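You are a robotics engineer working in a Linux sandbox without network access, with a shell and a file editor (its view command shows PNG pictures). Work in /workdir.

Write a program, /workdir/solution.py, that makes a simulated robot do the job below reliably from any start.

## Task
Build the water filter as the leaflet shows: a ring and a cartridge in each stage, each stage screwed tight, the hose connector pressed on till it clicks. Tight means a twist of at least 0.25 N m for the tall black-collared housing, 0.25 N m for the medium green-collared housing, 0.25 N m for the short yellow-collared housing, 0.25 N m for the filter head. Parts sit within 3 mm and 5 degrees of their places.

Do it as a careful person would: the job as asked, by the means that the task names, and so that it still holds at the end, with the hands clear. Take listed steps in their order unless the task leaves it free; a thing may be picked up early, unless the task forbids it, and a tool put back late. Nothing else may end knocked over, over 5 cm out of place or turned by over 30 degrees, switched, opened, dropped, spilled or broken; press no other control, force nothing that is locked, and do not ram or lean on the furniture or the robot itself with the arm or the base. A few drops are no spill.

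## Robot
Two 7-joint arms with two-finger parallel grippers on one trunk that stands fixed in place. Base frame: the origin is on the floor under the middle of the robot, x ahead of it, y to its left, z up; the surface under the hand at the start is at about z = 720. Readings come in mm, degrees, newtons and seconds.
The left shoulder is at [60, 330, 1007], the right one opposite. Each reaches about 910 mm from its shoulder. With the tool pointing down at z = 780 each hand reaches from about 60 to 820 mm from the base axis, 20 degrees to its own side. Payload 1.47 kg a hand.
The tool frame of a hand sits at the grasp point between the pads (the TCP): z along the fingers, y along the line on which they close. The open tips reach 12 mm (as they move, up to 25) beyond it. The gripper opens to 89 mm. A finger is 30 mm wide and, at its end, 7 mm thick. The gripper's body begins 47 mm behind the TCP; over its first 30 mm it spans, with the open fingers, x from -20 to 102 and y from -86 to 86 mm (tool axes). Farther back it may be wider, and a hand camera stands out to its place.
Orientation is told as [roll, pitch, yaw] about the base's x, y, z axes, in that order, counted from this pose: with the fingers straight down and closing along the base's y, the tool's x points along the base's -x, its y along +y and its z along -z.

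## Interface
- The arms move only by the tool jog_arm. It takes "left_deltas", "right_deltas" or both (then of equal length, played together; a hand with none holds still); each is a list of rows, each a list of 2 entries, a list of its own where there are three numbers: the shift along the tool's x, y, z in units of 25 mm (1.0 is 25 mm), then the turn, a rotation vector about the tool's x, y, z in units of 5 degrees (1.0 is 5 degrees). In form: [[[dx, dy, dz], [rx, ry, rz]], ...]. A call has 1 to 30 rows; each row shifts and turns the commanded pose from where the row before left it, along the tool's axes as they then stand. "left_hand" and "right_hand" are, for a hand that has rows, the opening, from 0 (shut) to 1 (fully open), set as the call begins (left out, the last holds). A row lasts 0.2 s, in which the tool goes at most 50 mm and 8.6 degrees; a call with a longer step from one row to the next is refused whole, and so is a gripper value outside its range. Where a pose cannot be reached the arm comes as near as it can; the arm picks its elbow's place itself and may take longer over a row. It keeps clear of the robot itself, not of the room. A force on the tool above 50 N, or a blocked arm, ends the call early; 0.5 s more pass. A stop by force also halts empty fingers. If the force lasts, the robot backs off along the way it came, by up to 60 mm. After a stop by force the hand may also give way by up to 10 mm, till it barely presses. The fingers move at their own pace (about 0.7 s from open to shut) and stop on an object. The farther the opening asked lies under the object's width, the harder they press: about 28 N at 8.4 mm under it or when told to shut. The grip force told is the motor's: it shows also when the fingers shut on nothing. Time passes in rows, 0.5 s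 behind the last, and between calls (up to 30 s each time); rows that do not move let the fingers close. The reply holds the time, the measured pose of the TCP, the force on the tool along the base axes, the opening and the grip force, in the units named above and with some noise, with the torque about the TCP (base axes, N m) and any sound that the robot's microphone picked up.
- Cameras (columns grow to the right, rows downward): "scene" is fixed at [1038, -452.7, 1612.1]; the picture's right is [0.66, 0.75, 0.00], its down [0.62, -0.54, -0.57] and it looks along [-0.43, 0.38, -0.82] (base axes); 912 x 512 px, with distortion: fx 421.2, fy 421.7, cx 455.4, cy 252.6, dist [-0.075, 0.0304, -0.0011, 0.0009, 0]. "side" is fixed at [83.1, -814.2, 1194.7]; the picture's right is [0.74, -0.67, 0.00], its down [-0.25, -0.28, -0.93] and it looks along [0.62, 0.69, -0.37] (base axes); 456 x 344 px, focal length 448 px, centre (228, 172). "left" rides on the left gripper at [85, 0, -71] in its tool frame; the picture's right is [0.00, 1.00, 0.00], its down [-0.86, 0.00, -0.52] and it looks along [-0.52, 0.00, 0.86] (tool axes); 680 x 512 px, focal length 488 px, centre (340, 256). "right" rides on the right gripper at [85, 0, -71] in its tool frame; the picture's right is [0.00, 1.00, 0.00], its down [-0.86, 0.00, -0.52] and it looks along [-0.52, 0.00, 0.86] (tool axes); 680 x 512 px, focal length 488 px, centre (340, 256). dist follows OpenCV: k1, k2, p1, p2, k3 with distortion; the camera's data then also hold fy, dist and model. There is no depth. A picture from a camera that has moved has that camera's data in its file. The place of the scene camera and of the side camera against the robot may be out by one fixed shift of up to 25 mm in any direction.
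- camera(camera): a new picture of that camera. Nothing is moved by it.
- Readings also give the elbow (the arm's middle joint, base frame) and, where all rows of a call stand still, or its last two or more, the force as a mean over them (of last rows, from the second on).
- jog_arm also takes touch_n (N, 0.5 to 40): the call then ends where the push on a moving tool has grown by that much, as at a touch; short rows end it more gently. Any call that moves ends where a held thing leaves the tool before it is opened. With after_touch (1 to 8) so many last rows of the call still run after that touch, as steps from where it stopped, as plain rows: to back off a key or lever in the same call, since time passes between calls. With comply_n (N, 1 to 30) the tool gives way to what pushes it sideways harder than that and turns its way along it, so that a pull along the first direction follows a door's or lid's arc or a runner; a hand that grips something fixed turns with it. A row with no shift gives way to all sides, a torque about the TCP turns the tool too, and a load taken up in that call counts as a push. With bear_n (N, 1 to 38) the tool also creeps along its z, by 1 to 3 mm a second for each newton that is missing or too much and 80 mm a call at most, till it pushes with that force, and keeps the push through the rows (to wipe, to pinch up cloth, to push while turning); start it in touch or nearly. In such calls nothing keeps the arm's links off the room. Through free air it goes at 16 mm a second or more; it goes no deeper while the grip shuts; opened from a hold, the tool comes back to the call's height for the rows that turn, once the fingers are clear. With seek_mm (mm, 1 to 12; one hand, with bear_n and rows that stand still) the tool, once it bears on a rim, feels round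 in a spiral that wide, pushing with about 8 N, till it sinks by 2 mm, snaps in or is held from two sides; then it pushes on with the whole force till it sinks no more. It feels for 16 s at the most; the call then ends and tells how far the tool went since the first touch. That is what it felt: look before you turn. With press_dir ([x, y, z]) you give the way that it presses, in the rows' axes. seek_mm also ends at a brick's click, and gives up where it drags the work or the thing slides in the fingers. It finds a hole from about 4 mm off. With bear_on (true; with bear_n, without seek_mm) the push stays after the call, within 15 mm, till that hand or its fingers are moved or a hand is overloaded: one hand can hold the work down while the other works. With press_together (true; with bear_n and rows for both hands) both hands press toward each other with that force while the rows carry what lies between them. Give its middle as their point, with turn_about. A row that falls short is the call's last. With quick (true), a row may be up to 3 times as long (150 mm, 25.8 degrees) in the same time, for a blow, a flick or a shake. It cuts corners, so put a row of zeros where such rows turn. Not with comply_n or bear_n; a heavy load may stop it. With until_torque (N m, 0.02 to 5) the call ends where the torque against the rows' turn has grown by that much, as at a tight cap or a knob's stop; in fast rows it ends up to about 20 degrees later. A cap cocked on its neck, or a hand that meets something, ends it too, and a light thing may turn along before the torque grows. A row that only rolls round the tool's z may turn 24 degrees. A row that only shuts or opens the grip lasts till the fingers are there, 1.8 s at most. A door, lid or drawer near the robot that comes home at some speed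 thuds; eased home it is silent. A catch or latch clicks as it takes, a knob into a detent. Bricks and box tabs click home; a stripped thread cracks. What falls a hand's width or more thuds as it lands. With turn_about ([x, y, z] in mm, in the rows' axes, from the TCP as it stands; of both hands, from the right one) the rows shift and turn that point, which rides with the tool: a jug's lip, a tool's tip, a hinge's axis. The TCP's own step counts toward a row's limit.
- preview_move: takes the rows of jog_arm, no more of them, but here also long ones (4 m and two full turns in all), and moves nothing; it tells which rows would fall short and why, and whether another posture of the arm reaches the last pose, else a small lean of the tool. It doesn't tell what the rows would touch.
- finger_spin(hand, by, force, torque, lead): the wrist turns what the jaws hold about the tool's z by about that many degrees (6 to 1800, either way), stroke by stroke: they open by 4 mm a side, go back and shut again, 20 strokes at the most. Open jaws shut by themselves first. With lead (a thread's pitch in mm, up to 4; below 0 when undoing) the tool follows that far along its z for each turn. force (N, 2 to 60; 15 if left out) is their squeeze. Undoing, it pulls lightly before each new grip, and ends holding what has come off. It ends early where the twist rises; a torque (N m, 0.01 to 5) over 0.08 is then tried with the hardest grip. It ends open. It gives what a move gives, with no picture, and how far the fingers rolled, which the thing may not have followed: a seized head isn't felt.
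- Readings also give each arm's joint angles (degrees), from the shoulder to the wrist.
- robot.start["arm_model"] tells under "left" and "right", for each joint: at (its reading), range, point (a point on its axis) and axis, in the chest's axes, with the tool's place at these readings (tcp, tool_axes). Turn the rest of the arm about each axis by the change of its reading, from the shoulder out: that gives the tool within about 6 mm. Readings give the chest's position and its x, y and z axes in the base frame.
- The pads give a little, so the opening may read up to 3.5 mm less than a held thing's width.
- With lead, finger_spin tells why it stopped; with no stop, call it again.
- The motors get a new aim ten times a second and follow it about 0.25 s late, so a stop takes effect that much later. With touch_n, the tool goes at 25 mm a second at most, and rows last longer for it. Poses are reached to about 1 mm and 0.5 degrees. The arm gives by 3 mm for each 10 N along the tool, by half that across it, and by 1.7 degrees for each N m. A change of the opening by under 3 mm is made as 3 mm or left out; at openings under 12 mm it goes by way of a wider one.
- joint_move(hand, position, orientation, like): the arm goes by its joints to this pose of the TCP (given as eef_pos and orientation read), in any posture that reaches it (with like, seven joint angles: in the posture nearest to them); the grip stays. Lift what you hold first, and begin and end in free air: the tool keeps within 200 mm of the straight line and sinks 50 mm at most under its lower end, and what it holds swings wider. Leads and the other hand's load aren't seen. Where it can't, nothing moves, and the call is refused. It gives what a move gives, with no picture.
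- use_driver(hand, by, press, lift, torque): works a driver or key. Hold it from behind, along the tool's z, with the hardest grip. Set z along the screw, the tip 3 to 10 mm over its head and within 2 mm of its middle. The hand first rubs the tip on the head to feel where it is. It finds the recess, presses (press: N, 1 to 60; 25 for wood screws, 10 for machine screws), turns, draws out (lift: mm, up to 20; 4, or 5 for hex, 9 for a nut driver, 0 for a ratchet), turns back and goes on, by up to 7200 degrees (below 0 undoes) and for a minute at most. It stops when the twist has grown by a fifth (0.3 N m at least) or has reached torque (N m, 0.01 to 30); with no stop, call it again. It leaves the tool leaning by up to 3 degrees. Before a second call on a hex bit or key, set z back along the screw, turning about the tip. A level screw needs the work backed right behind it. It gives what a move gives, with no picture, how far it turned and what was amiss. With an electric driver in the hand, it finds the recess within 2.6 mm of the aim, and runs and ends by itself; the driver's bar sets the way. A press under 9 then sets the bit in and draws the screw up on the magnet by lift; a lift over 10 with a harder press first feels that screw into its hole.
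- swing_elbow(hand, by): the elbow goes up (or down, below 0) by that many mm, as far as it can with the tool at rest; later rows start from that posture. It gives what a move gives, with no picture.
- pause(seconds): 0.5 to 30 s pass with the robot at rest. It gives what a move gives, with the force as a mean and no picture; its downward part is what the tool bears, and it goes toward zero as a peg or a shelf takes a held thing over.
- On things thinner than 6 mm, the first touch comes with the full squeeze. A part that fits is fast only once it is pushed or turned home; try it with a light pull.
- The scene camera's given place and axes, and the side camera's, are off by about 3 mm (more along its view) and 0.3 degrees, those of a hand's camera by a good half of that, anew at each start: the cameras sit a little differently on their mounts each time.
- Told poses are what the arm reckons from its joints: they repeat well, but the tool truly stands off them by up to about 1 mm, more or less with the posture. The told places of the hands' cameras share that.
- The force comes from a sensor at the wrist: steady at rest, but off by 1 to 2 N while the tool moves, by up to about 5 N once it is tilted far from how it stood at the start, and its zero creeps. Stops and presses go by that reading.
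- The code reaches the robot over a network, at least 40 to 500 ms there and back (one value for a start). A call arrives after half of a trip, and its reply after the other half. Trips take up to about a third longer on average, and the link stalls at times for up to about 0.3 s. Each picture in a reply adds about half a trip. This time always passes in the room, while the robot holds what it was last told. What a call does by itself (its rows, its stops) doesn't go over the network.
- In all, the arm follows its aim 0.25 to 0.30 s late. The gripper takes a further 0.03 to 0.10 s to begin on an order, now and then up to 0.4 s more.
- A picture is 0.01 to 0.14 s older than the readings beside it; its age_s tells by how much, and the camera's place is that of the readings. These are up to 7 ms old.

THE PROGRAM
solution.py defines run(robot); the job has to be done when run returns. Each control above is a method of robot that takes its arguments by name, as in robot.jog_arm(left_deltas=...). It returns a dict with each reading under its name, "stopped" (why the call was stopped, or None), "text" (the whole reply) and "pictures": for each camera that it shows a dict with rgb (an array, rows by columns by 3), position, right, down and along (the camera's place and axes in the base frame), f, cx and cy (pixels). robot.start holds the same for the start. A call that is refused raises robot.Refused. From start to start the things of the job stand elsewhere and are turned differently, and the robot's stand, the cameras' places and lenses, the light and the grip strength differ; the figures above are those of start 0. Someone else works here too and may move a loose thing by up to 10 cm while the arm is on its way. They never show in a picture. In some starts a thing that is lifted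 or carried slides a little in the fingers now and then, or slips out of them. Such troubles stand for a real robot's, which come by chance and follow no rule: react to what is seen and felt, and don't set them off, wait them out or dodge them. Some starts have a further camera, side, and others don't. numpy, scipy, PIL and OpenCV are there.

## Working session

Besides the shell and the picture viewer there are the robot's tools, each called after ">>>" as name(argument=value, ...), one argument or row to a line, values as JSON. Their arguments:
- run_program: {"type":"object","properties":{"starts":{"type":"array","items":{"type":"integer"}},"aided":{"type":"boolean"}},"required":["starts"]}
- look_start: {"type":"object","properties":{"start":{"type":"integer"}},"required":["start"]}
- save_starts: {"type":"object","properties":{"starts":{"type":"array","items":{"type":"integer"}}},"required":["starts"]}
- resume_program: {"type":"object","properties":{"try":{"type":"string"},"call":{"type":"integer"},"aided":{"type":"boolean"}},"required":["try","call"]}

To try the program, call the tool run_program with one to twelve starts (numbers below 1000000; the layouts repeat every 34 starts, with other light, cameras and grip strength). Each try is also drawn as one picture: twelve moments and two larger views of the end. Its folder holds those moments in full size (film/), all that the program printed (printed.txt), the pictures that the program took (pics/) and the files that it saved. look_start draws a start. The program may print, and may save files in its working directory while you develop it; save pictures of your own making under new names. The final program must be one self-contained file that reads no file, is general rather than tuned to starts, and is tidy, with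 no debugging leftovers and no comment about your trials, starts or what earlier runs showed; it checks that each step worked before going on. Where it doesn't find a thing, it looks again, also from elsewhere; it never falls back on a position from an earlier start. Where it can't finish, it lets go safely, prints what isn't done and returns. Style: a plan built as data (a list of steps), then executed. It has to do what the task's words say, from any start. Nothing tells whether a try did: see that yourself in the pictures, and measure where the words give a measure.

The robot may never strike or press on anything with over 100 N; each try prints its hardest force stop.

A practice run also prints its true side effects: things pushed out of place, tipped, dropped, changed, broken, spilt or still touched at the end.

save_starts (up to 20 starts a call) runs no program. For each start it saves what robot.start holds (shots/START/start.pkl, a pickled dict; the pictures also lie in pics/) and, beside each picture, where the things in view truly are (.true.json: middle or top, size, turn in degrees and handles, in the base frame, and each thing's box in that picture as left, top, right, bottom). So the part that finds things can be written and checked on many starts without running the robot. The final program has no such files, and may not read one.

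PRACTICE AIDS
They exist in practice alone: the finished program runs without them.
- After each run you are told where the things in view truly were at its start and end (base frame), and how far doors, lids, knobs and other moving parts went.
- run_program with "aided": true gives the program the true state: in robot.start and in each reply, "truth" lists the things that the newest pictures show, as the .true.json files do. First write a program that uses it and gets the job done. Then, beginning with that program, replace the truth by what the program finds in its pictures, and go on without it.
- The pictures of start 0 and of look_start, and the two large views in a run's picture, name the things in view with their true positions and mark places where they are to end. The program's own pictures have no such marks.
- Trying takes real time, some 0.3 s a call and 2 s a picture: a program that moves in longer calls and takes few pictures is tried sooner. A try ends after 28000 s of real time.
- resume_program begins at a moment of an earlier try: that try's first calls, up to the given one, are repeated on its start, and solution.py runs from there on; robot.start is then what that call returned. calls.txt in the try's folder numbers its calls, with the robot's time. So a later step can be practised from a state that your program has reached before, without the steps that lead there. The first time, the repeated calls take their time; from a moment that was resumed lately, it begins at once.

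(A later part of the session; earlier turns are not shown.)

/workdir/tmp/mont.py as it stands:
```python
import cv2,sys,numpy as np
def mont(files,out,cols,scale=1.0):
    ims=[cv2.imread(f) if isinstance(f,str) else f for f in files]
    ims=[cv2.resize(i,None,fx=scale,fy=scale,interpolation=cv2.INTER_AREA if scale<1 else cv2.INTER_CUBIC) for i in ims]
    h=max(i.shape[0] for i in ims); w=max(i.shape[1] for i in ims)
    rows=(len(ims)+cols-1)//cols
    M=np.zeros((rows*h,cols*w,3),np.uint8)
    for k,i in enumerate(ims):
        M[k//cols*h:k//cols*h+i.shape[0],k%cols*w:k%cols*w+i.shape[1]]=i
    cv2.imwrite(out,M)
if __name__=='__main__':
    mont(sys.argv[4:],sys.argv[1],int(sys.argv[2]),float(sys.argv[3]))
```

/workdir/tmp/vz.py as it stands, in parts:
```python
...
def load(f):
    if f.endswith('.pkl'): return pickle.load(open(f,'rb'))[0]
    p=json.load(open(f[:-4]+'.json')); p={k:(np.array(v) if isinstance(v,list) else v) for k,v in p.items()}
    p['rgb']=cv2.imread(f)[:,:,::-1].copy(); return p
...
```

```bash
cd /workdir && cat dev/g_plan.py dev/z_dbg.py dev/z_stress.py tmp/ed.py tmp/rs.py
```

```text
# ---------------------------------------------------------------- building

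TIGHT, TIGHT_ENOUGH = 0.5, 0.38
HARDEST_PRESS = 46.0
# Heights on the head: where the connector sits, and where the spigot ends.
SPIGOT_FOOT, SPIGOT_TOP = 29.0, HEAD.height


def tower(parts):
    """Parts that stand on one axis, as one part."""
    shape = parts[0].shape
    for part in parts[1:]:
        shape = shape.topped(part.shape, part.base[2] - parts[0].base[2])
    return Part(shape, parts[0].base)


class Builder(Worker):
    """The steps of the leaflet."""

    @property
    def crown(self):
        """The uppermost body of the filter, and the ring and the cartridge on it."""
        stack = self.room.stack
        return stack[max(i for i, part in enumerate(stack) if part.shape not in (RING, *CARTRIDGES)):]

    def seat(self, shape):
        """Where a part belongs on the filter as far as it is built."""
        body = self.crown[0]
        if shape is CONNECTOR:
            return Part(shape, body.at(SPIGOT_FOOT))
        depth = SHOULDER if shape is RING else SOCKET if shape in CARTRIDGES else THREAD_START
        return Part(shape, body.top - depth * UP)

    def track(self, pictures, others=()):
        """Notes where the pictures show the filter. Returns whether they show it."""
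        crown = tower(self.crown)
        seen = align(crown, pictures, LEVEL, 5.0, others)
        log("  track %.2f" % seen.score, (seen.base - crown.base)[:2], brief(replace(self.crown[0], base=seen.base)))  # DBG
        if seen.score > ALIGNED:
            self.room.stack = [part.moved(seen.base - crown.base, np.eye(3)) for part in self.room.stack]
        return seen.score > ALIGNED

    def search_filter(self):
        """Looks from farther off for the filter, when it is not where it stood."""
        whole, pictures = tower(self.room.stack), []
        rot = self.arm.facing(whole.base)
        for y in (-90, 90):
            pictures.append(self.view(whole.top + rot @ [-30, y, -170], rot))
        stance = replace(whole, base=whole.base * UP)
        fits = [fit(guess, pictures, LEVEL, 5.0) for guess in sweep([stance], pictures, around(whole.base, 140), 6)]
        seen = likeliest([stance] + fits)
        log("  search filter %.2f" % seen.score, seen.base)  # DBG
        if seen.score < CONFIRMED / 2:
            raise Trouble("the filter is not to be seen")
        self.room.stack = [part.moved(seen.base - whole.base, np.eye(3)) for part in self.room.stack]

    def hover(self, shape):
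        """Carries the held part over its seat, seeing both in one picture. Returns the tool's axes."""
        arm = self.arm
        for _ in range(3):
            top = tower(self.room.stack).top
            rot = arm.facing(top)
            pos, rot = self.pose_for(Part(shape, top + 16 * UP), rot)
            picture = self.view(pos + rot @ [-40, 0, 0], rot)
            self.check_hold(picture)
            if self.track([picture], [self.held.moved(picture.pos, picture.rot)]):
                pos, rot = self.pose_for(self.seat(shape), rot)
                arm.move(at_height(pos, arm.aim[0][2]), rot, 1.5, step=12.0)
                return rot
            self.search_filter()
        raise Trouble("the filter is not to be seen from near by")

    def insert(self, shape, rim):
        """Lowers the held part past a rim that stands so high over its seat, feeling round if it catches."""
        arm, rot = self.arm, self.hover(shape)
        free, past = arm.force, max(rim - 5, 2.5)
        for aside in (np.zeros(3), *(1.2 * heading(yaw) for yaw in (0, 180, 90, 270))):
            goal = self.seat(shape).moved(aside, np.eye(3))
            self.lower(goal, rot, 5.0, max(rim + 4, 10))
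            if self.height_over(goal) > past:
                arm.bear(free + 8 * UP)
                arm.bear(free)
                log("  eased %.1f" % self.height_over(goal))  # DBG
            if self.height_over(goal) <= past:
                return
        raise Trouble(f"the {shape.name} caught on the rim")

    def examine(self, part):
        """Looks at a part just left on the filter. Builds it in if it is seated, else returns it as seen."""
        top = at_height(self.crown[0].base, max(part.top[2], self.crown[0].top[2]))
        pictures = self.views(top, self.arm.facing(top), 60.0)
        seen = self.recognise(self.seat(part.shape), pictures, part) or self.recognise(part, pictures)
        self.track(pictures, [seen or part])
        seat = self.seat(part.shape)
        log("  seat off", seen and seen.centre - seat.centre)  # DBG
        if seen and length((seen.centre - seat.centre) * [1, 1, 0.8]) < 2.6 and seen.tilt < 4.5:
            self.room.update(part, None)
            self.room.stack.append(seat)
            self.track(pictures)
            return None
        self.room.update(part, seen or part)
        return seen or part

    # ---- the steps

    def set_out(self, shape):
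        """Moves the foot to the bare strip in front, where both arms reach it from above."""
        foot = self.find(shape)
        spot = np.array([np.clip(self.room.front - 95, 380, 470), np.clip(foot.base[1], -20, 70), TABLE])
        if length(foot.base - spot) > 40:
            self.take(shape)
            foot = self.set_down([spot])
        self.room.update(foot, None)
        self.room.stack = [Part(shape, at_height(foot.base, TABLE))]

    def calibrate(self, shape):
        """Learns how each camera sits on its hand, by looking at the foot from all round."""
        for arm in sorted(self.arms, key=lambda arm: arm is not self.arm):
            self.use(arm)
            foot = self.room.stack[0]
            pictures = [self.view(foot.top + height * UP, arm.facing(foot.top, offset), FULL_OPENING)
                        for offset, height in ((-40, 60), (-110, 140), (175, 60), (105, 140), (35, 60))]
            if not self.track(pictures[-1:]):
                self.search_filter()
                raise Trouble(f"the {shape.name} has moved")
            arm.camera_error = mount_error(self.room.stack[0], pictures)
            log("  camera", arm.camera_error)  # DBG
            self.track(pictures)

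    def settle_ring(self):
        """Pushes a ring down that hangs on the uppermost neck. Returns whether one lies on its shoulder."""
        arm, opening = self.arm, 47.0
        for _ in range(2):
            for ring in self.room.loose:
                if ring.shape is RING and length((ring.base - self.crown[0].base)[:2]) < 4.5:
                    pos = self.seat(RING).top + tip_reach(opening) * UP
                    rot = min((downward(bearing(ring.axis) + side) for side in (90, -90)),
                              key=lambda rot: strain(arm, pos, rot))
                    self.travel(pos + 22 * UP, rot, 0.5, opening)
                    arm.shift(pos, step=1.5, touch=5.0)
                    arm.shift(pos + 60 * UP, step=12.0)
                    self.examine(ring)
        return self.room.stack[-1].shape is RING

    def lay(self, shape):
        """Drops a ring round the uppermost neck."""
        if not self.holding and self.settle_ring():
            return
        self.fetch(shape)
        rot = self.hover(shape)
        self.lower(Part(shape, self.crown[0].top + 1.0 * UP), rot, 0.0)
        self.grasp = replace(self.grasp, opening=16.0)
        self.examine(self.let_go())
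        if not self.settle_ring():
            raise Trouble("the ring does not lie on its shoulder")

    def put(self, shape):
        """Sets a cartridge into the uppermost socket, or a collar onto the uppermost neck."""
        if self.room.stack[-1].shape is shape:
            return
        self.fetch(shape)
        self.insert(shape, SOCKET if shape in CARTRIDGES else THREAD_START)
        if self.examine(self.let_go()):
            raise Trouble(f"the {shape.name} does not sit in its place")

    def tighten(self, press):
        """Turns the gripped part slowly while pressing the filter down. Returns the twist that it takes."""
        arm, twists = self.arm, [0.0]
        free_force, free_twist = arm.force, arm.twist
        arm.grip(0.0)
        while arm.wrist_room(1) > 30 and twists[-1] < 0.12:
            arm.bear(free_force + press * UP)
            stopped = arm.roll(min(arm.wrist_room(1) - 25, 84), 3.0, PITCH, until_torque=0.12)
            arm.bear(free_force + press * UP)
            log("    slow J7 %.1f z %.1f twist %.2f" % (arm.read("joint angles")[6], arm.pos[2], arm.twist - free_twist), arm.force, bool(stopped))  # DBG
            for count in range(16 if stopped else 0):
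                arm.roll(min(max((TIGHT - twists[-1]) * 6, 1 + count / 3), 2.5), 1.0)
                twists.append(arm.twist - free_twist)
                if min(twists[-2:]) > TIGHT - 0.08 or twists[-1] > TIGHT + 0.1 or count > 2 and twists[-1] < 0.12:
                    break
        log("    twists", " ".join("%.2f" % t for t in twists), arm.force, "z %.1f" % arm.pos[2])  # DBG
        arm.bear(free_force)
        return max(map(min, twists, twists[1:] + twists[-1:]))

    def look_down_on(self, part):
        """The uppermost part as it is seen from above."""
        top = part.top
        pictures = self.views(top, self.arm.facing(top), 60.0)
        seen = self.recognise(part, pictures, self.room.stack[-1])
        if not seen or seen.tilt > 5:
            self.search_filter()
            raise Trouble(f"the {part.shape.name} is not where it was")
        return seen

    def screw(self, shape):
        """Screws the uppermost part down, stroke by stroke, and checks that it went all the way."""
        arm, (height, width) = self.arm, shape.hold
        part, travel = self.room.stack[-1], THREAD_END - THREAD_START
        seen = self.look_down_on(part)
        log("  yaws", yaws())  # DBG
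        down = np.clip(part.base[2] - seen.base[2] - 2, 0, travel)
        pos = at_height(seen.top, part.base[2] - down + height + tip_reach(width))
        lowest = part.base[2] - travel + height + tip_reach(width) - 3
        self.travel(pos + 35 * UP, arm.facing(pos), 0.5, width + 9)
        if arm.shift(pos + UP, step=4.0, touch=4.0):
            raise Trouble(f"the fingers met the {shape.name} too early")
        quick, twist = (0 if down > 1 else 3), 0.0
        for _ in range(7):
            arm.roll(8 - arm.wrist_room(-1), 23.0)
            arm.reach(pos, downward(bearing(-arm.rot[:, 0])), 0.4)
            if quick:
                arm.grip(0.0)
                stopped = arm.roll(min(arm.wrist_room(1), 330), 11.8, PITCH, 5.0, until_torque=0.2)
                quick = 0 if stopped else quick - 1
                log("    quick J7 %.1f z %.1f w %.1f twist %.2f" % (arm.read("joint angles")[6], arm.pos[2], arm.opening, arm.twist), arm.force, bool(stopped))  # DBG
            else:
                arm.shift(at_height(pos, lowest), step=1.5, touch=4.0)
                twist = self.tighten(12.0 if shape is HEAD else 20.0)
            if abs(arm.opening - width) > 4:
                raise Trouble(f"the fingers lost the {shape.name}")
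            pos = at_height(pos, arm.pos[2] + 0.5)
            arm.grip(width + 9)
            arm.shift(pos)
            if twist > TIGHT_ENOUGH:
                break
        arm.shift(pos + 45 * UP, step=12.0)
        home = replace(part, base=part.base - travel * UP)
        seen = self.look_down_on(home)
        log("  screwed twist %.2f" % twist, seen.base - home.base, yaws())  # DBG
        if twist < TIGHT_ENOUGH or seen.base[2] - home.base[2] > 3.0:
            raise Trouble(f"the {shape.name} is not screwed down tight")
        self.room.stack[-1] = home

    def press(self, shape):
        """Presses the connector onto the spigot till it clicks."""
        self.fetch(shape)
        arm = self.arm
        free, self.link.heard = arm.force, ""
        self.insert(shape, SPIGOT_TOP - SPIGOT_FOOT)
        for _ in range(30):
            push = arm.force - free
            if "snap" in self.link.heard or push[2] > HARDEST_PRESS:
                break
            step = np.clip((HARDEST_PRESS - push[2]) / 4, 1.0, 3.0)
            arm.shift(arm.aim[0] + at_height(push * GIVE, -step), step=1.5)
            log("    press %.1f" % self.height_over(self.seat(shape)), arm.force - free, self.link.heard)  # DBG
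        arm.bear(free)
        if "snap" not in self.link.heard and self.height_over(self.seat(shape)) > 1.5:
            raise Trouble(f"the {shape.name} did not click")
        if self.examine(self.let_go()):
            raise Trouble(f"the {shape.name} does not sit in its place")

    # ---- troubles

    def get_ready(self):
        for arm in self.arms:
            arm.repose(arm.rest, arm.facing(arm.rest))

    def recover(self, keep):
        """Frees the hand after a trouble. With keep, a part held from above stays in it."""
        arm = self.arm
        arm.jog([STILL] * 3)
        if self.holding:
            arm.shift(arm.aim[0] + 25 * UP, step=8.0)
            if not (keep and self.grasp.from_above and self.held.shape is not FOOT):
                self.set_down()
        elif self.held:
            lost, self.held = self.held.moved(arm.pos, arm.rot), None
            arm.shift(arm.aim[0] + 30 * UP, step=12.0)
            self.room.update(None, lost)
            if self.room.stack and length((lost.base - self.crown[0].base)[:2]) < 20:
                self.examine(lost)
            else:
                self.search(lost)
        else:
            if arm.read("finger_force") > 5:
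                arm.grip(arm.opening + 12)
            arm.shift(arm.aim[0] - 50 * arm.rot[:, 2], step=12.0)


def stage(cartridge, cover):
    return [(Builder.lay, RING), (Builder.put, cartridge), (Builder.put, cover), (Builder.screw, cover)]


PLAN = [
    (Builder.set_out, FOOT),
    (Builder.calibrate, FOOT),
    *stage(CARBON, TALL),
    *stage(ZEOLITE, MEDIUM),
    *stage(FELT, SHORT),
    *stage(MESH, HEAD),
    (Builder.press, CONNECTOR),
]


def attempt(builder, action, shape):
    """Tries a step a few times. Returns whether it worked."""
    for keep in (True, True, False, True, False):
        try:
            log("STEP", action.__name__, shape.name)  # DBG
            action(builder, shape)
            return True
        except Trouble as trouble:
            print(f"{action.__name__} {shape.name}: {trouble}")
        try:
            builder.recover(keep)
        except Trouble as trouble:
            print(f"while recovering: {trouble}")
    return False


def run(robot):
    builder = Builder(robot)
    start_log(builder)  # DBG
    builder.get_ready()
    left = list(PLAN)
    while left and attempt(builder, *left[0]):
        left.pop(0)
    builder.park()
    if left:
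        print("Not done:", ", ".join(f"{action.__name__} {shape.name}" for action, shape in left))
    else:
        print("The filter is built.")
    end_log()  # DBG


import pickle, time
np.set_printoptions(precision=1, suppress=True, linewidth=200)
DBG = {"truth": [], "pics": [], "lines": []}
NAMES = {'filter foot': FOOT, 'tall black-collared housing': TALL, 'medium green-collared housing': MEDIUM, 'short yellow-collared housing': SHORT, 'filter head': HEAD, 'sealing ring': RING, 'carbon cartridge': CARBON, 'zeolite cartridge': ZEOLITE, 'felt cartridge': FELT, 'mesh cartridge': MESH, 'hose connector': CONNECTOR}
def start_log(builder):
    DBG["b"] = builder; DBG["n"] = 0
    call = builder.link.call
    def counted(control, **a):
        DBG["n"] += 1
        r = call(control, **a)
        x = extras(r)
        if x and not (a.get("touch_n") or a.get("until_torque")) or "sound" in x or "heard" in x: log("   !", control, x)
        return r
    builder.link.call = counted
def extras(r):
    x = {k: v for k, v in r.items() if k not in ('text', 'pictures', 'truth', 'chest position', 'chest axes', 'time_s') and not k.startswith(('left_', 'right_', 'stopped in')) and 'allow' not in k and v is not None}
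    return str(x)[:260] if x else ''
def note(reply, arm):
    DBG["n"] += 1
    DBG["truth"] = reply.get("truth") or []
    p = {k: v for k, v in reply["pictures"][arm.side].items() if k != "rgb"}
    b = DBG["b"]
    pack = lambda q: q and (q.shape.name, q.base, q.axis)
    p.update(n=DBG["n"], side=arm.side, pos=arm.pos, rot=arm.rot, opening=arm.opening, error=arm.camera_error, truth=DBG["truth"], held=pack(b.held),
             loose=[pack(q) for q in b.room.loose] if b.room else [], stack=[pack(q) for q in b.room.stack] if b.room else [])
    DBG["pics"].append(p)
def true_of(part):
    ts = [t for t in DBG["truth"] if NAMES.get(t["name"]) is part.shape]
    return min(ts, key=lambda t: length(t["centre"] - part.centre)) if ts else None
def off(part):
    t = true_of(part)
    return length(part.centre - t["centre"]) if t else 0
def brief(part):
    t = true_of(part)
    s = "%s %s t%.0f s%.2f" % (part.shape.name[:4], part.centre.round().astype(int), part.tilt, part.score)
    return s + (" err%s T%.0f" % (part.centre - t["centre"], t["tilt"]) if t else "")
def log(*a):
    DBG["lines"].append(" ".join(["%4d %4.0f" % (DBG["n"], DBG["b"].link.readings["time_s"])] + [str(x) for x in a]))
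    print(DBG["lines"][-1])
def end_log():
    pickle.dump(DBG["pics"], open("data.pkl", "wb"))
    print(" " * 2500)
def yaws():
    return [(t["name"][:4], t["yaw"]) for t in DBG["truth"] if NAMES.get(t["name"]) in (FOOT, TALL, MEDIUM, SHORT, HEAD) and length((t["centre"] - DBG["b"].room.stack[0].base)[:2]) < 10]
import random
_hover, DROPPED = Builder.hover, set()
def _stress_hover(self, shape):
    rnd = DBG.setdefault("rnd", random.Random(int(self.link.robot.start["left_eef_pos"][0] * 10)))
    key = len(self.room.stack)
    if key not in DROPPED:
        DROPPED.add(key)
        if rnd.random() < 0.35:
            arm = self.arm
            top = tower(self.room.stack).top
            pos, rot = self.pose_for(Part(shape, top + 16 * UP), arm.facing(top))
            target, t = pos + rot @ [-40, 0, 0], rnd.uniform(0.25, 1.0)
            self.view(at_height(arm.pos * (1 - t) + target * t, max(target[2], arm.pos[2])), rot)
            log("  DROP", shape.name, self.held.moved(arm.pos, arm.rot).centre.round(), "tower", top.round())
            arm.grip(self.grasp.opening + 4)
            arm.grip(0.0)
            raise Trouble("test drop")
    return _hover(self, shape)
Builder.hover = _stress_hover
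def sub(f,a,b):
    f='/workdir/dev/'+f; s=open(f).read(); assert a in s,(f,a); open(f,'w').write(s.replace(a,b))
def between(f,a,b,new):
    f='/workdir/dev/'+f; s=open(f).read(); i=s.index(a); j=s.index(b,i) if b else len(s); open(f,'w').write(s[:i]+new+s[j:])
"""rs.py RUN N TESTFILE : solution.py = debug build + state at picture call N + test(builder)"""
import sys,pickle,subprocess,numpy as np
run,n,test=sys.argv[1],int(sys.argv[2]),sys.argv[3]
D=pickle.load(open(f'/workdir/runs/{run}/data.pkl','rb')); p=[q for q in D if q['n']<=n][-1]
L=lambda q:q and (q[0],np.round(q[1],2).tolist(),np.round(q[2],4).tolist())
first=next((q for q in D if q['loose']),p)
st=dict(first=[L(q) for q in first['loose']],loose=[L(q) for q in p['loose']],stack=[L(q) for q in p['stack']],held=L(p['held']),side=p['side'],
        err={q['side']:np.round(q['error'],3).tolist() for q in D if q['n']<=n},opening=p['opening'])
subprocess.run(['python3','/workdir/build.py']+sys.argv[4:])
open('/workdir/solution.py','a').write('''
STATE=%r
def run(robot):
    b=Builder(robot); start_log(b); SH={s.name:s for s in KIT}; U=lambda q:q and Part(SH[q[0]],np.array(q[1]),unit(q[2]),0.8)
    if STATE['first']:
        b.room=Room([U(q) for q in STATE['first']]); b.room.loose=[U(q) for q in STATE['loose']]; b.room.stack=[U(q) for q in STATE['stack']]; b.surveys=1
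    for a in b.arms:
        a.camera_error=np.array(STATE['err'].get(a.side,[0.]*6))
        if a.side==STATE['side']: b.arm=a
    if STATE['held']:
        b.held=U(STATE['held']); b.grasp=Grasp(b.arm.pos,b.arm.rot,STATE['opening'],STATE['opening']+10,True)
    try: test(b)
    finally: end_log()
'''%st+open(test).read())
```

```bash
cd /workdir; ls; ls shots | head -50; ls runs | tail -30
```

```text
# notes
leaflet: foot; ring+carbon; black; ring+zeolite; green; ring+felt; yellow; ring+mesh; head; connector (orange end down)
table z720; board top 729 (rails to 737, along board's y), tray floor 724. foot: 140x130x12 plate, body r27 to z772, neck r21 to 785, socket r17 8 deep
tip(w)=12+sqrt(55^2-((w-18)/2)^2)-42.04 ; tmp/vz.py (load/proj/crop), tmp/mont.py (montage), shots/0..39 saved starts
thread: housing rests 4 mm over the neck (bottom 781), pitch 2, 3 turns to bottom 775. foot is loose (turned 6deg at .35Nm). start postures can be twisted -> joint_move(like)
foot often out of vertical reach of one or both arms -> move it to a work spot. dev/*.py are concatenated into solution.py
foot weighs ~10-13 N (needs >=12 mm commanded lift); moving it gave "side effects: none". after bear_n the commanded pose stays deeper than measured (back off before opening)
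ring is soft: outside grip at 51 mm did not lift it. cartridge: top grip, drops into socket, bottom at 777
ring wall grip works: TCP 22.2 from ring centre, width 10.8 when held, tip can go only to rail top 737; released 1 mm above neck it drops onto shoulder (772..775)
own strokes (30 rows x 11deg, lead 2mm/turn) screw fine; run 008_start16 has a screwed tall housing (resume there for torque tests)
housing wall is a 12-gon (52.8 flats, 54.5 corners). torque readings chatter +-0.3 near seat -> average many. seat stiffens over ~10deg (1080..1089deg from engagement); .75Nm no crack; foot slips ~.35-.6Nm unless pressed
wall grip (flats or corners) chatters and can kick; NECK grip (42.4) + pressing down 8mm(12N) is quiet (sd .01)
build.py
dev
dev_019
pics
runs
shots
solution.py
start0
tmp
0
1
10
11
12
13
14
15
16
17
18
19
2
20
21
22
23
24
25
26
27
28
29
3
30
31
32
33
34
35
36
37
38
39
4
5
6
7
8
9
018_start31
018_start33
018_start4
018_start9
019_start1
019_start11
019_start12
019_start14
019_start15
019_start16
019_start21
019_start22
019_start3
019_start5
019_start6
019_start7
020_start38
020_start47
020_start52
020_start53
020_start57
020_start58
020_start59
020_start60
020_start62
020_start63
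020_start65
020_start67
021_start60
022_start57
```

View /workdir/start0/pics/000_scene.png

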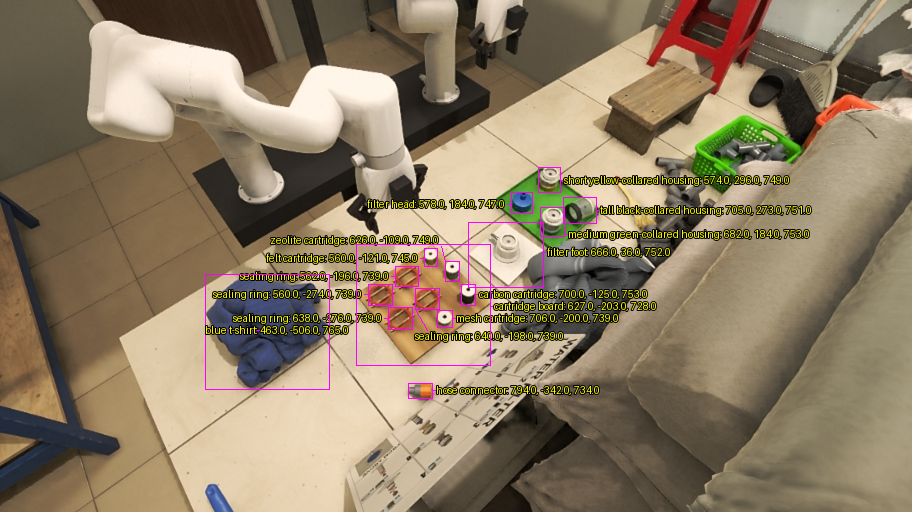

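```bash
cd /workdir && ls shots/0 shots/0/pics; python3 - <<'E'
import json,glob
t=json.load(open(glob.glob('shots/0/pics/*scene*.true.json')[0]))
print(json.dumps(t)[:2500])
E
cat tmp/mock.py; cat tmp/r.py
```

```text
shots/0:
pics
start.pkl

shots/0/pics:
000_left.json
000_left.png
000_left.true.json
000_right.json
000_right.png
000_right.true.json
000_scene.json
000_scene.png
000_scene.true.json
000_side.json
000_side.png
000_side.true.json
{"time_s": 0.0, "things": [{"name": "filter foot", "centre": [666.0, 36.0, 752.0], "size": [140.0, 130.0, 65.0], "yaw": -85.0, "tilt": 0, "foot_top_z": [720.0, 785.0], "box": [468, 222, 543, 287]}, {"name": "sealing ring", "centre": [562.0, -196.0, 739.0], "size": [55.0, 55.0, 4.0], "yaw": -91.0, "tilt": 0, "foot_top_z": [737.0, 740.0], "box": [395, 266, 418, 286]}, {"name": "carbon cartridge", "centre": [700.0, -125.0, 753.0], "size": [32.0, 32.0, 48.0], "yaw": -91.0, "tilt": 0, "foot_top_z": [729.0, 776.0], "box": [461, 284, 475, 305]}, {"name": "sealing ring", "centre": [560.0, -274.0, 739.0], "size": [55.0, 55.0, 4.0], "yaw": -91.0, "tilt": 0, "foot_top_z": [737.0, 740.0], "box": [368, 284, 392, 305]}, {"name": "zeolite cartridge", "centre": [626.0, -109.0, 749.0], "size": [32.0, 32.0, 40.0], "yaw": -110.0, "tilt": 0, "foot_top_z": [729.0, 768.0], "box": [445, 261, 459, 281]}, {"name": "sealing ring", "centre": [640.0, -198.0, 739.0], "size": [55.0, 55.0, 4.0], "yaw": -91.0, "tilt": 0, "foot_top_z": [737.0, 740.0], "box": [415, 288, 439, 309]}, {"name": "felt cartridge", "centre": [560.0, -121.0, 745.0], "size": [32.0, 32.0, 32.0], "yaw": -91.0, "tilt": 0, "foot_top_z": [729.0, 760.0], "box": [424, 248, 437, 266]}, {"name": "sealing ring", "centre": [638.0, -276.0, 739.0], "size": [55.0, 55.0, 4.0], "yaw": -91.0, "tilt": 0, "foot_top_z":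 [737.0, 740.0], "box": [388, 307, 412, 329]}, {"name": "mesh cartridge", "centre": [706.0, -200.0, 739.0], "size": [32.0, 32.0, 20.0], "yaw": -91.0, "tilt": 0, "foot_top_z": [729.0, 748.0], "box": [437, 310, 452, 327]}, {"name": "tall black-collared housing", "centre": [705.0, 273.0, 751.0], "size": [55.0, 55.0, 67.0], "yaw": 167.0, "tilt": 91, "foot_top_z": [717.0, 785.0], "box": [563, 197, 596, 223]}, {"name": "medium green-collared housing", "centre": [682.0, 184.0, 753.0], "size": [55.0, 55.0, 59.0], "yaw": -90.0, "tilt": 0, "foot_top_z": [724.0, 783.0], "box": [540, 207, 564, 236]}, {"name": "short yellow-collared housing", "centre": [574.0, 296.0, 749.0], "size": [55.0, 55.0, 51.0], "yaw": -102.0, "tilt": 0, "foot_top_z": [724.0, 775.0], "box": [538, 167, 560, 192]}, {"name": "filter head", "centre": [578.0, 184.0, 747.0], "size": [55.0, 55.0, 46.0], "yaw": -90.0, "tilt": 0, "foot_top_z": [724.0, 770.0], "box": [511, 192, 532, 213]}, {"name": "hose connector", "centre": [794.0, -342.0, 734.0], "size": [28.0, 28.0, 46.0], "yaw": 138.0, "tilt": 90, "foot_top_z": [717.0, 750.0], "box": [408, 383, 432, 398]}, {"name"
"""kinematic stand-in: checks logic, row limits, reach, clearance. usage: mock.py S..."""
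import sys,glob,json,pickle,time,io,contextlib,traceback,numpy as np
src=''.join(open(f).read() for f in sorted(glob.glob('/workdir/dev/[a-g]_*.py')))+open('/workdir/dev/z_dbg.py').read()
exec(compile(src,'SRC','exec'),globals())
def tpart(t):
    sh=NAMES[t['name']]; a=turn(UP,t['yaw'])@turn([1,0,0],t['tilt'])@UP; c=np.array(t['centre'],float)
    if t['tilt']==0: c[2]=t['foot_top_z'][0]+sh.height/2
    return Part(sh,c-a*sh.height/2,a,0.8)
class Mock:
    class Refused(Exception): pass
    def __init__(m,s):
        m.start=S=pickle.load(open(f'/workdir/shots/{s}/start.pkl','rb')); T={}
        for f in glob.glob(f'/workdir/shots/{s}/pics/*.true.json'):
            j=json.load(open(f)); j=j if isinstance(j,list) else j['things']
            for t in j:
                if t['name'] in NAMES: T[t['name'],tuple(t['centre'])]=t
        m.parts=[tpart(t) for t in T.values()]; m.r={k:v for k,v in S.items() if k!='pictures'}; m.r.update(stopped=None,text='')
        m.ch={h:Chain(S,h) for h in('left','right')}; m.pose={}; m.turned=0; m.calls=0; m.notes=[]; m.z0=None
    def put(m,h,pos,rot,j):
        m.pose[h]=pos,rot; m.r[h+'_eef_pos']=pos.copy(); m.r[h+'_orientation']=Rotation.from_matrix(rot@FINGERS_DOWN).as_euler('xyz',degrees=True); m.r[h+'_joint angles']=j
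    def joint_move(m,hand,position,orientation,like):
        m.put(hand,np.array(position),Rotation.from_euler('xyz',orientation,degrees=True).as_matrix()@FINGERS_DOWN,np.array(like)); m.r['time_s']+=4; return dict(m.r)
    def camera(m,camera):
        m.r['time_s']+=.5; return {'pictures':{camera:dict(m.start['pictures'][camera])}}
    def jog_arm(m,**k):
        h='left' if 'left_deltas' in k else 'right'; rows=np.array(k[h+'_deltas'],float); assert 1<=len(rows)<=30,len(rows)
        b=DBG['b']; m.r['stopped']=None; fr=sys._getframe(); names=[]
        while fr: names.append(fr.f_code.co_name); fr=fr.f_back
        scr='screw' in names
        if h+'_hand' in k:
            w=k[h+'_hand']*89
            if "pinch" in names and w<m.r[h+'_width']: w+=10
            if scr and w==0: w=b.room.stack[-1].shape.hold[1]; m.z0=m.pose[h][0][2]
            else: m.z0=None
            m.r[h+'_width']=w
        pos,rot=m.pose[h]; j=m.r[h+'_joint angles']
        if not scr: m.turned=0
        for sh,tw in rows:
            assert length(sh)<=2.0001,sh; pure=length(tw[:2])<1e-6
            assert length(tw)*5<=(24 if pure else 8.6),tw
            pos,rot=pos+25*rot@sh,rot@turn(tw,5*length(tw)); m.r['time_s']+=.2
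            if length(sh)+length(tw)>0:
                j2=m.ch[h].follow(j,pos,rot)
                if j2 is None or abs(j2[6])>178: m.notes.append('reach %s %s z%s j%s %s %s'%(h,pos.round(),rot[:,2].round(1),j.round(),j2 is not None,[n for n in names[4:7]]))
                if j2 is not None: j=j2
                if b.room and not scr and ('travel' in names or 'hover' in names and 'travel' not in names):
                    cl=np.vstack(hand_points(round(m.r[h+'_width'])))[::3]@rot.T+pos
                    if b.room.gap(cl)<1 or cl[:,2].min()<722: m.notes.append('near %.0f %s %s'%(b.room.gap(cl),pos.round(),names[3:8]))
            if scr and m.z0:
                m.turned+=tw[2]*5
                if 'until_torque' in k and m.turned>1080: m.r['stopped']='torque'; m.turned=1080; break
        m.r[h+'_ft_torque']=[0,0,max(m.turned-1080,0)*.1 if m.z0 else 0]
        f=0
        if scr and m.z0 and 'tighten' in names: f=(m.z0-pos[2])/.42
        if 'press' in names and 'fetch' not in names and b.held: f=max(b.seat(CONNECTOR).base[2]+3-b.held.moved(pos,rot).base[2],0)/.42
        m.r['heard']='snap' if f>25 else None
        m.r[h+'_contact_force']=[0,0,f]
        m.put(h,pos,rot,j); m.r['time_s']+=.7; m.calls+=1
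        return dict(m.r)
def align(part,*a,**k): return replace(part,score=0.8)
def fit(part,*a,**k): return replace(part,score=0.8)
def identify(shapes,*a): return [p for p in M.parts if p.shape in shapes]
def mount_error(*a): return np.zeros(6)
def end_log(): pass
for s in [int(a) for a in sys.argv[1:] if a!='v']:
    M=Mock(s); out=io.StringIO(); t0=time.time()
    with contextlib.redirect_stdout(out):
        try: run(M)
        except Exception: print(traceback.format_exc()[-900:])
    L=out.getvalue().splitlines()
    print(s,'t %.0f calls %d cpu %.0f'%(M.r['time_s'],M.calls,time.time()-t0),'side:',[l.split()[4:10:5] for l in L if 'grasp' in l and ' side ' in l].__len__(),'|',*[l[:150] for l in L if not l[:4].strip().isdigit()][:14],sep=' ')
    for n in M.notes[:3]: print('    ',len(M.notes),n)
    if 'v' in sys.argv: print('\n'.join(l[:170] for l in L if 'grasp' in l and ' side ' in l or 'set down' in l))
"""helpers for runs: P(run,n) -> Picture, parts"""
import sys,glob,pickle,os,cv2,numpy as np
sys.path.insert(0,'/workdir/tmp')
from mont import mont
_src=''.join(open(f).read() for f in sorted(glob.glob('/workdir/dev/[a-g]_*.py')))
exec(compile(''.join(l for l in _src.splitlines(True) if not l.rstrip().endswith('# DBG')),'SRC','exec'),globals())
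np.set_printoptions(precision=2,suppress=True,linewidth=200)
SH={s.name:s for s in KIT}
def unpack(q): return q and Part(SH[q[0]],q[1],q[2])
def rundata(run):
    d=glob.glob(f'/workdir/runs/{run}*')[0] if '/' not in run else run
    D=pickle.load(open(d+'/data.pkl','rb'))
    files=sorted((f for f in glob.glob(d+'/pics/*.png') if not os.path.basename(f).startswith('000')),key=lambda f:int(os.path.basename(f).split('_')[0]))
    files=files[-len(D):] if len(files)>=len(D) else files
    for p,f in zip(D,files): p['file']=f
    return {p['n']:p for p in D}
def P(p):
    p['rgb']=cv2.imread(p['file'])[:,:,::-1].copy()
    q=Picture(p,p['pos'],p['rot'],p['opening'],p['error'])
    q.held=p['held'] and unpack(p['held']).moved(p['pos'],p['rot']); q.loose=[unpack(x) for x in p['loose']]; q.stack=[unpack(x) for x in p['stack']]; q.truth=p['truth']
    return q
def draw(q,parts=(),s=1.0,box=None):
    im=np.ascontiguousarray(q.data['rgb'][:,:,::-1]); x0=y0=0
    if box is not None:
        c,h=box; u,v=q.project(c).astype(int); x0,y0=int(np.clip(u-h,0,680-2*h)),int(np.clip(v-h,0,512-2*h)); im=im[y0:y0+2*h,x0:x0+2*h]
    im=cv2.resize(im,None,fx=s,fy=s,interpolation=cv2.INTER_CUBIC if s>1 else cv2.INTER_AREA)
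    for part,col in zip(parts,[(255,0,255),(0,255,255),(255,255,0)]*9):
        for a,b in q.project(q.outline(part,[o for o in parts if o is not part])[0]): cv2.circle(im,(int((a+.5-x0)*s),int((b+.5-y0)*s)),0 if s<1.5 else 1,col,-1)
    return im
```

```bash
cd /workdir && cat > tmp/ft.py <<'E'
import json,glob,numpy as np
def things(s):
    T={}
    for f in glob.glob(f'shots/{s}/pics/*.true.json'):
        for t in json.load(open(f))['things']: T[t['name'],tuple(t['centre'])]=t
    return list(T.values())
def corners(t):
    a=np.radians(t['yaw']); R=np.array([[np.cos(a),-np.sin(a)],[np.sin(a),np.cos(a)]]); sx,sy=t['size'][:2]
    return np.array([R@[i*sx/2,j*sy/2] for i in(-1,1) for j in(-1,1)])+t['centre'][:2]
for s in range(34):
    T=things(s); f=[t for t in T if t['name']=='filter foot'][0]; c=corners(f)
    out=[]
    for t in T:
        if 'board' in t['name'] or 'tray' in t['name']:
            k=corners(t); side=np.sign(t['centre'][1]-f['centre'][1])
            gap=(k[:,1].min()-c[:,1].max()) if side>0 else (c[:,1].min()-k[:,1].max())
            out.append('%s y%+d gap %.0f xmin %.0f yaw %d sz %s'%(t['name'][-5:],t['centre'][1]-f['centre'][1],gap,k[:,0].min(),t['yaw'],t['size']))
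    parts=[t for t in T if any(w in t['name'] for w in('housing','ring','cartridge','head','connector')) and 'board' not in t['name']]
    others=[(t['name'],t['centre'][:2],t['size'][:2]) for t in T if t not in parts and t is not f and 'board' not in t['name'] and 'tray' not in t['name'] and t['centre'][0]<600 and abs(t['centre'][1])<450]
    print(s,f['centre'][:2],f['yaw'],'front %.0f'%(min(p['centre'][0] for p in parts)-55),*out,others)
E
python3 tmp/ft.py
```

```text
0 [666.0, 36.0] -85.0 front 505 board y-239 gap 47 xmin 515 yaw -91 sz [230.0, 220.0, 17.0] []Traceback (most recent call last):
  File "/workdir/tmp/ft.py", line 19, in <module>
    others=[(t['name'],t['centre'][:2],t['size'][:2]) for t in T if t not in parts and t is not f and 'board' not in t['name'] and 'tray' not in t['name'] and t['centre'][0]<600 and abs(t['centre'][1])<450]
                                       ~^^^^^^^^
KeyError: 'size'
```

```bash
cd /workdir && for s in 59 60 62 57; do echo == $s; sed -n 1,22p runs/020_start$s/printed.txt | cut -c1-200; done
```

```text
== 59
   2   13 STEP set_out foot
  11   42   park [-6.2 -0.1  4.9  0.3  2.8 -0.2 -2.8]
  17   54 survey 14 of 14 foot [705 135 745] t0 s0.70 err[ 2.1  1.5 -7.3] T0 tall [714 391 746] t88 s0.59 err[ 0.1  3.1 -4.6] T90 medi [708 269 748] t1 s0.84 err[ 1.9  1.5 -5.2] T0 head [615 273 742] 
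  18   88   park [-1.2  0.1  0.8 -0.2  0.7  0.1 -0.5]
  22   96   seen foot [705 133 748] t1 s0.84 err[ 1.5 -0.  -3.5] T0 0.82 0.77 moved 4.1
  22   96   grasp left top cost 0.1 lean 0 w 42 
  26  104   last foot [704 133 748] t1 s0.81 err[ 1.5  0.2 -3.5] T0 moved 0.2
  29  112   grip w 42.2 of 42.4 short 3.5 [-2.3 -0.3  5.4]
  31  115   hold foot [704 135 773] t0 s0.79 err[ 2.  -0.4 -3.8] T0 exp foot [703 134 774] t0 s0.84 err[ 0.9 -1.  -3.4] T0 d [-0.3  1.3  0.4] ang 0.4
  31  115   set down at [461.4  70.  752.5] [0. 0. 1.] lean 0
  33  121   hold foot [461  70 777] t1 s0.78 err[ 1.7 -0.9 -3.8] T1 exp foot [461  70 778] t0 s0.79 err[ 2.1 -0.8 -3.2] T1 d [ 0.1 -0.4  0.7] ang 1.0
  38  134   lower [ 0.2 -0.4 -3.9] F [ -0.6   0.  -17.1]
  40  138 STEP calibrate foot
  50  158   track 0.38 [-2.2  2.5] foot [459  72 752] t0 s0.00 err[-0.8  0.9  0.5] T0
  55  172   search filter 0.58 [460.7  69.9 720. ]
calibrate foot: the foot has moved
  57  178 STEP calibrate foot
  67  198   track 0.42 [-1.6  1.4] foot [459  71 752] t0 s0.00 err[-1.   0.3  0.5] T0
  67  198   camera [ 1.4 -0.8 -4.3  0.2 -0.1  0. ]
  67  198   track 0.81 [ 1.1 -1. ] foot [460  70 752] t0 s0.00 err[ 0.1 -0.8  0.5] T0
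  69  210   park [-136.6   70.9  146.5   -0.5  -20.8    3.6   20.5]
  80  238   track 0.76 [ 1.4 -0.3] foot [461  70 752] t0 s0.00 err[ 1.5 -1.1  0.5] T0
== 60
   2    9 STEP set_out foot
  11   34   park [-7.3 -0.2  5.8  0.4  3.3 -0.4 -3.6]
  17   43 survey 14 of 14 tall [648 273 752] t89 s0.59 err[ 0.4 -2.4  0.8] T90 conn [ 657 -370  732] t91 s0.67 err[-0.7  0.2 -2. ] T90
  18   76   park [-1.1 -0.1  0.7 -0.1  0.5 -0.  -0.7]
  22   83   seen foot [668  37 753] t0 s0.80 err[ 0.1 -0.5  1.1] T0 0.78 0.73 moved 2.5
  22   83   grasp left top cost 0.1 lean 0 w 42 
  26   89   last foot [668  36 753] t0 s0.76 err[ 0.1 -0.5  1.1] T0 moved 0.1
  29   96   grip w 42.5 of 42.4 short 0.1 [2.1 1.  0.3]
  31   99   hold foot [666  37 782] t1 s0.78 err[-0.7 -0.1  0.8] T0 exp foot [666  37 781] t0 s0.80 err[-0.8  0.2 -0.3] T0 d [-0.3 -0.1 -1.1] ang 1.0
  31   99   set down at [401.   35.7 752.5] [0. 0. 1.] lean 1
  33  103   hold foot [401  36 778] t0 s0.79 err[ 0.4 -0.5  1.2] T0 exp foot [401  36 779] t0 s0.78 err[ 0.5 -0.3  1.9] T0 d [-0.2 -0.1  0.7] ang 0.6
  38  112   lower [-0.1  0.3  1.5] F [ -0.6   0.8 -14.9]
  40  117 STEP calibrate foot
  50  132   track 0.71 [ 0.1 -0.4] foot [401  35 752] t0 s0.00 err[-0.2 -0.6  0.5] T0
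  50  132   camera [-0.2  0.2  0.6  0.  -0.1  0. ]
  50  132   track 0.84 [0.6 0.1] foot [401  35 752] t0 s0.00 err[ 0.4 -0.5  0.5] T0
  52  143   park [-69.4 -23.5  46.8  -2.6  37.1  15.5 -38.4]
  63  163   track 0.75 [-1.7 -0.7] foot [400  35 752] t0 s0.00 err[-1.3 -1.2  0.5] T0
  63  163   camera [-0.1 -0.7 -2.   0.  -0.1  0. ]
  63  163   track 0.90 [1.  1.3] foot [401  36 752] t0 s0.00 err[-0.3  0.1  0.5] T0
  63  163 STEP lay ring
  68  175   seen ring [ 557 -192  739] t0 s0.96 err[-0.2 -0.2 -0. ] T0 0.85 0.86 moved 1.4
== 62
   2    8 STEP set_out foot
  11   35   park [-6.  -0.3  4.9  0.5  2.6 -0.4 -2.7]
  17   45 survey 14 of 14 tall [685 385 751] t1 s0.89 err[ 5.3  1.7 -5.5] T0 medi [688 292 748] t1 s0.79 err[ 5.5 -0.2 -5. ] T0 shor [591 370 743] t2 s0.86 err[ 5.6  1.1 -5.6] T0 head [602 268 741] t1
  18   62   park [-1.1 -0.   1.  -0.1  0.3  0.2 -0.3]
  22   69   seen foot [623 113 749] t1 s0.90 err[ 1.8 -4.3 -3.4] T0 0.87 0.84 moved 4.4
  22   69   grasp left top cost 0.1 lean 0 w 42 
  27   77   last foot [623 112 749] t1 s0.81 err[ 1.9 -4.6 -3.4] T0 moved 0.3
  30   84   grip w 42.0 of 42.4 short 3.1 [0.4 0.  3.5]
  32   87   hold foot [622 113 772] t0 s0.87 err[ 2.  -3.8 -2.9] T0 exp foot [622 114 773] t0 s0.90 err[ 2.1 -3.3 -1.6] T0 d [-0.3 -0.4  1.3] ang 0.3
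  32   87   set down at [410.1  70.  752.5] [0. 0. 1.] lean 1
  34   92   hold foot [410  69 779] t0 s0.90 err[ 0.3 -4.4 -3.1] T1 exp foot [410  69 779] t0 s0.87 err[ 0.2 -4.3 -2.9] T1 d [-0.1 -0.   0.2] ang 0.2
  39  103   lower [-0.6  0.5 -3.1] F [ -0.6   0.3 -17.4]
  41  107 STEP calibrate foot
  51  124   track 0.43 [1.5 3. ] foot [411  74 752] t0 s0.00 err[ 1.9 -0.4  0.5] T0
  51  124   camera [ 4.9  0.5 -3.6  0.  -0.2 -0. ]
  51  124   track 0.89 [-2.2  0.5] foot [409  74 752] t0 s0.00 err[-0.3  0.1  0.5] T0
  53  136   park [-52.7 -12.4  39.2  -1.   26.4   7.  -26.6]
  64  158   track 0.48 [-0.5 -1.2] foot [408  73 752] t0 s0.00 err[-0.8 -1.   0.5] T0
  64  158   camera [ 0.6 -0.3 -4.   0.  -0.   0. ]
  64  158   track 0.89 [1.  1.4] foot [409  74 752] t0 s0.00 err[0.1 0.3 0.5] T0
  64  158 STEP lay ring
  68  165   seen ring [ 564 -100  739] t0 s0.90 err[-0.2 -0.1  0.3] T0 0.82 0.79 moved 5.2
== 57
   2    9 STEP set_out foot
  11   32   park [-6.3 -0.3  5.2  0.4  2.8 -0.5 -3. ]
  17   41 survey 14 of 14 conn [ 784 -320  732] t93 s0.49 err[ 2.8 -0.7 -2.2] T90
  21   59   seen foot [642 -22 751] t1 s0.75 err[ 1.5 -1.2 -1. ] T0 0.74 0.68 moved 2.5
  21   59   grasp right top cost 0.0 lean 0 w 42 
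  24   63   last foot [642 -22 751] t1 s0.69 err[ 1.5 -1.1 -1. ] T0 moved 0.1
  27   69   grip w 42.4 of 42.4 short -0.3 [0.4 1.1 0.5]
  28   71    ! jog_arm {'stopped': 'stopped in row 6 (right hand): the held thing left the tool; the commanded pose is now the measured one'}
set_out foot: the right arm was stopped: stopped in row 6 (right hand): the held thing left the tool; the commanded pose is now the measured one
  34   78   search foot [641 -22 750] t1 s0.74 err[ 0.9 -0.9 -1.5] T0
  34   78 STEP set_out foot
  38   83   seen foot [641 -21 751] t0 s0.78 err[ 0.9 -0.4 -1. ] T0 0.78 0.70 moved 0.7
  38   83   grasp right top cost 0.1 lean 0 w 42 
  43   90   last foot [641 -21 751] t0 s0.64 err[ 1.  -0.3 -1. ] T0 moved 0.1
  46   96   grip w 42.0 of 42.4 short -0.1 [ 0.5  0.7 -0.1]
  48   99   hold foot [641 -22 778] t1 s0.66 err[ 0.7  0.1 -0.6] T0 exp foot [641 -22 779] t0 s0.78 err[0.7 0.2 0.2] T0 d [-0.1 -0.1  0.7] ang 0.6
  48   99   set down at [411.8 -20.  752.5] [0. 0. 1.] lean 1
  50  103   hold foot [411 -21 778] t1 s0.67 err[ 1.3 -0.6 -1. ] T1 exp foot [411 -21 778] t0 s0.66 err[ 1.3 -0.7 -1. ] T1 d [-0.  0.  0.] ang 0.3
  55  112   lower [ 0.2 -0.  -0.4] F [ -1.4  -1.6 -14. ]
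  57  116 STEP calibrate foot
  67  130   track 0.78 [-1.   1.2] foot [411 -19 752] t0 s0.00 err[-0.2  0.9  0.5] T0
  67  130   camera [ 1.9  0.2 -1.4  0.  -0.  -0. ]
```

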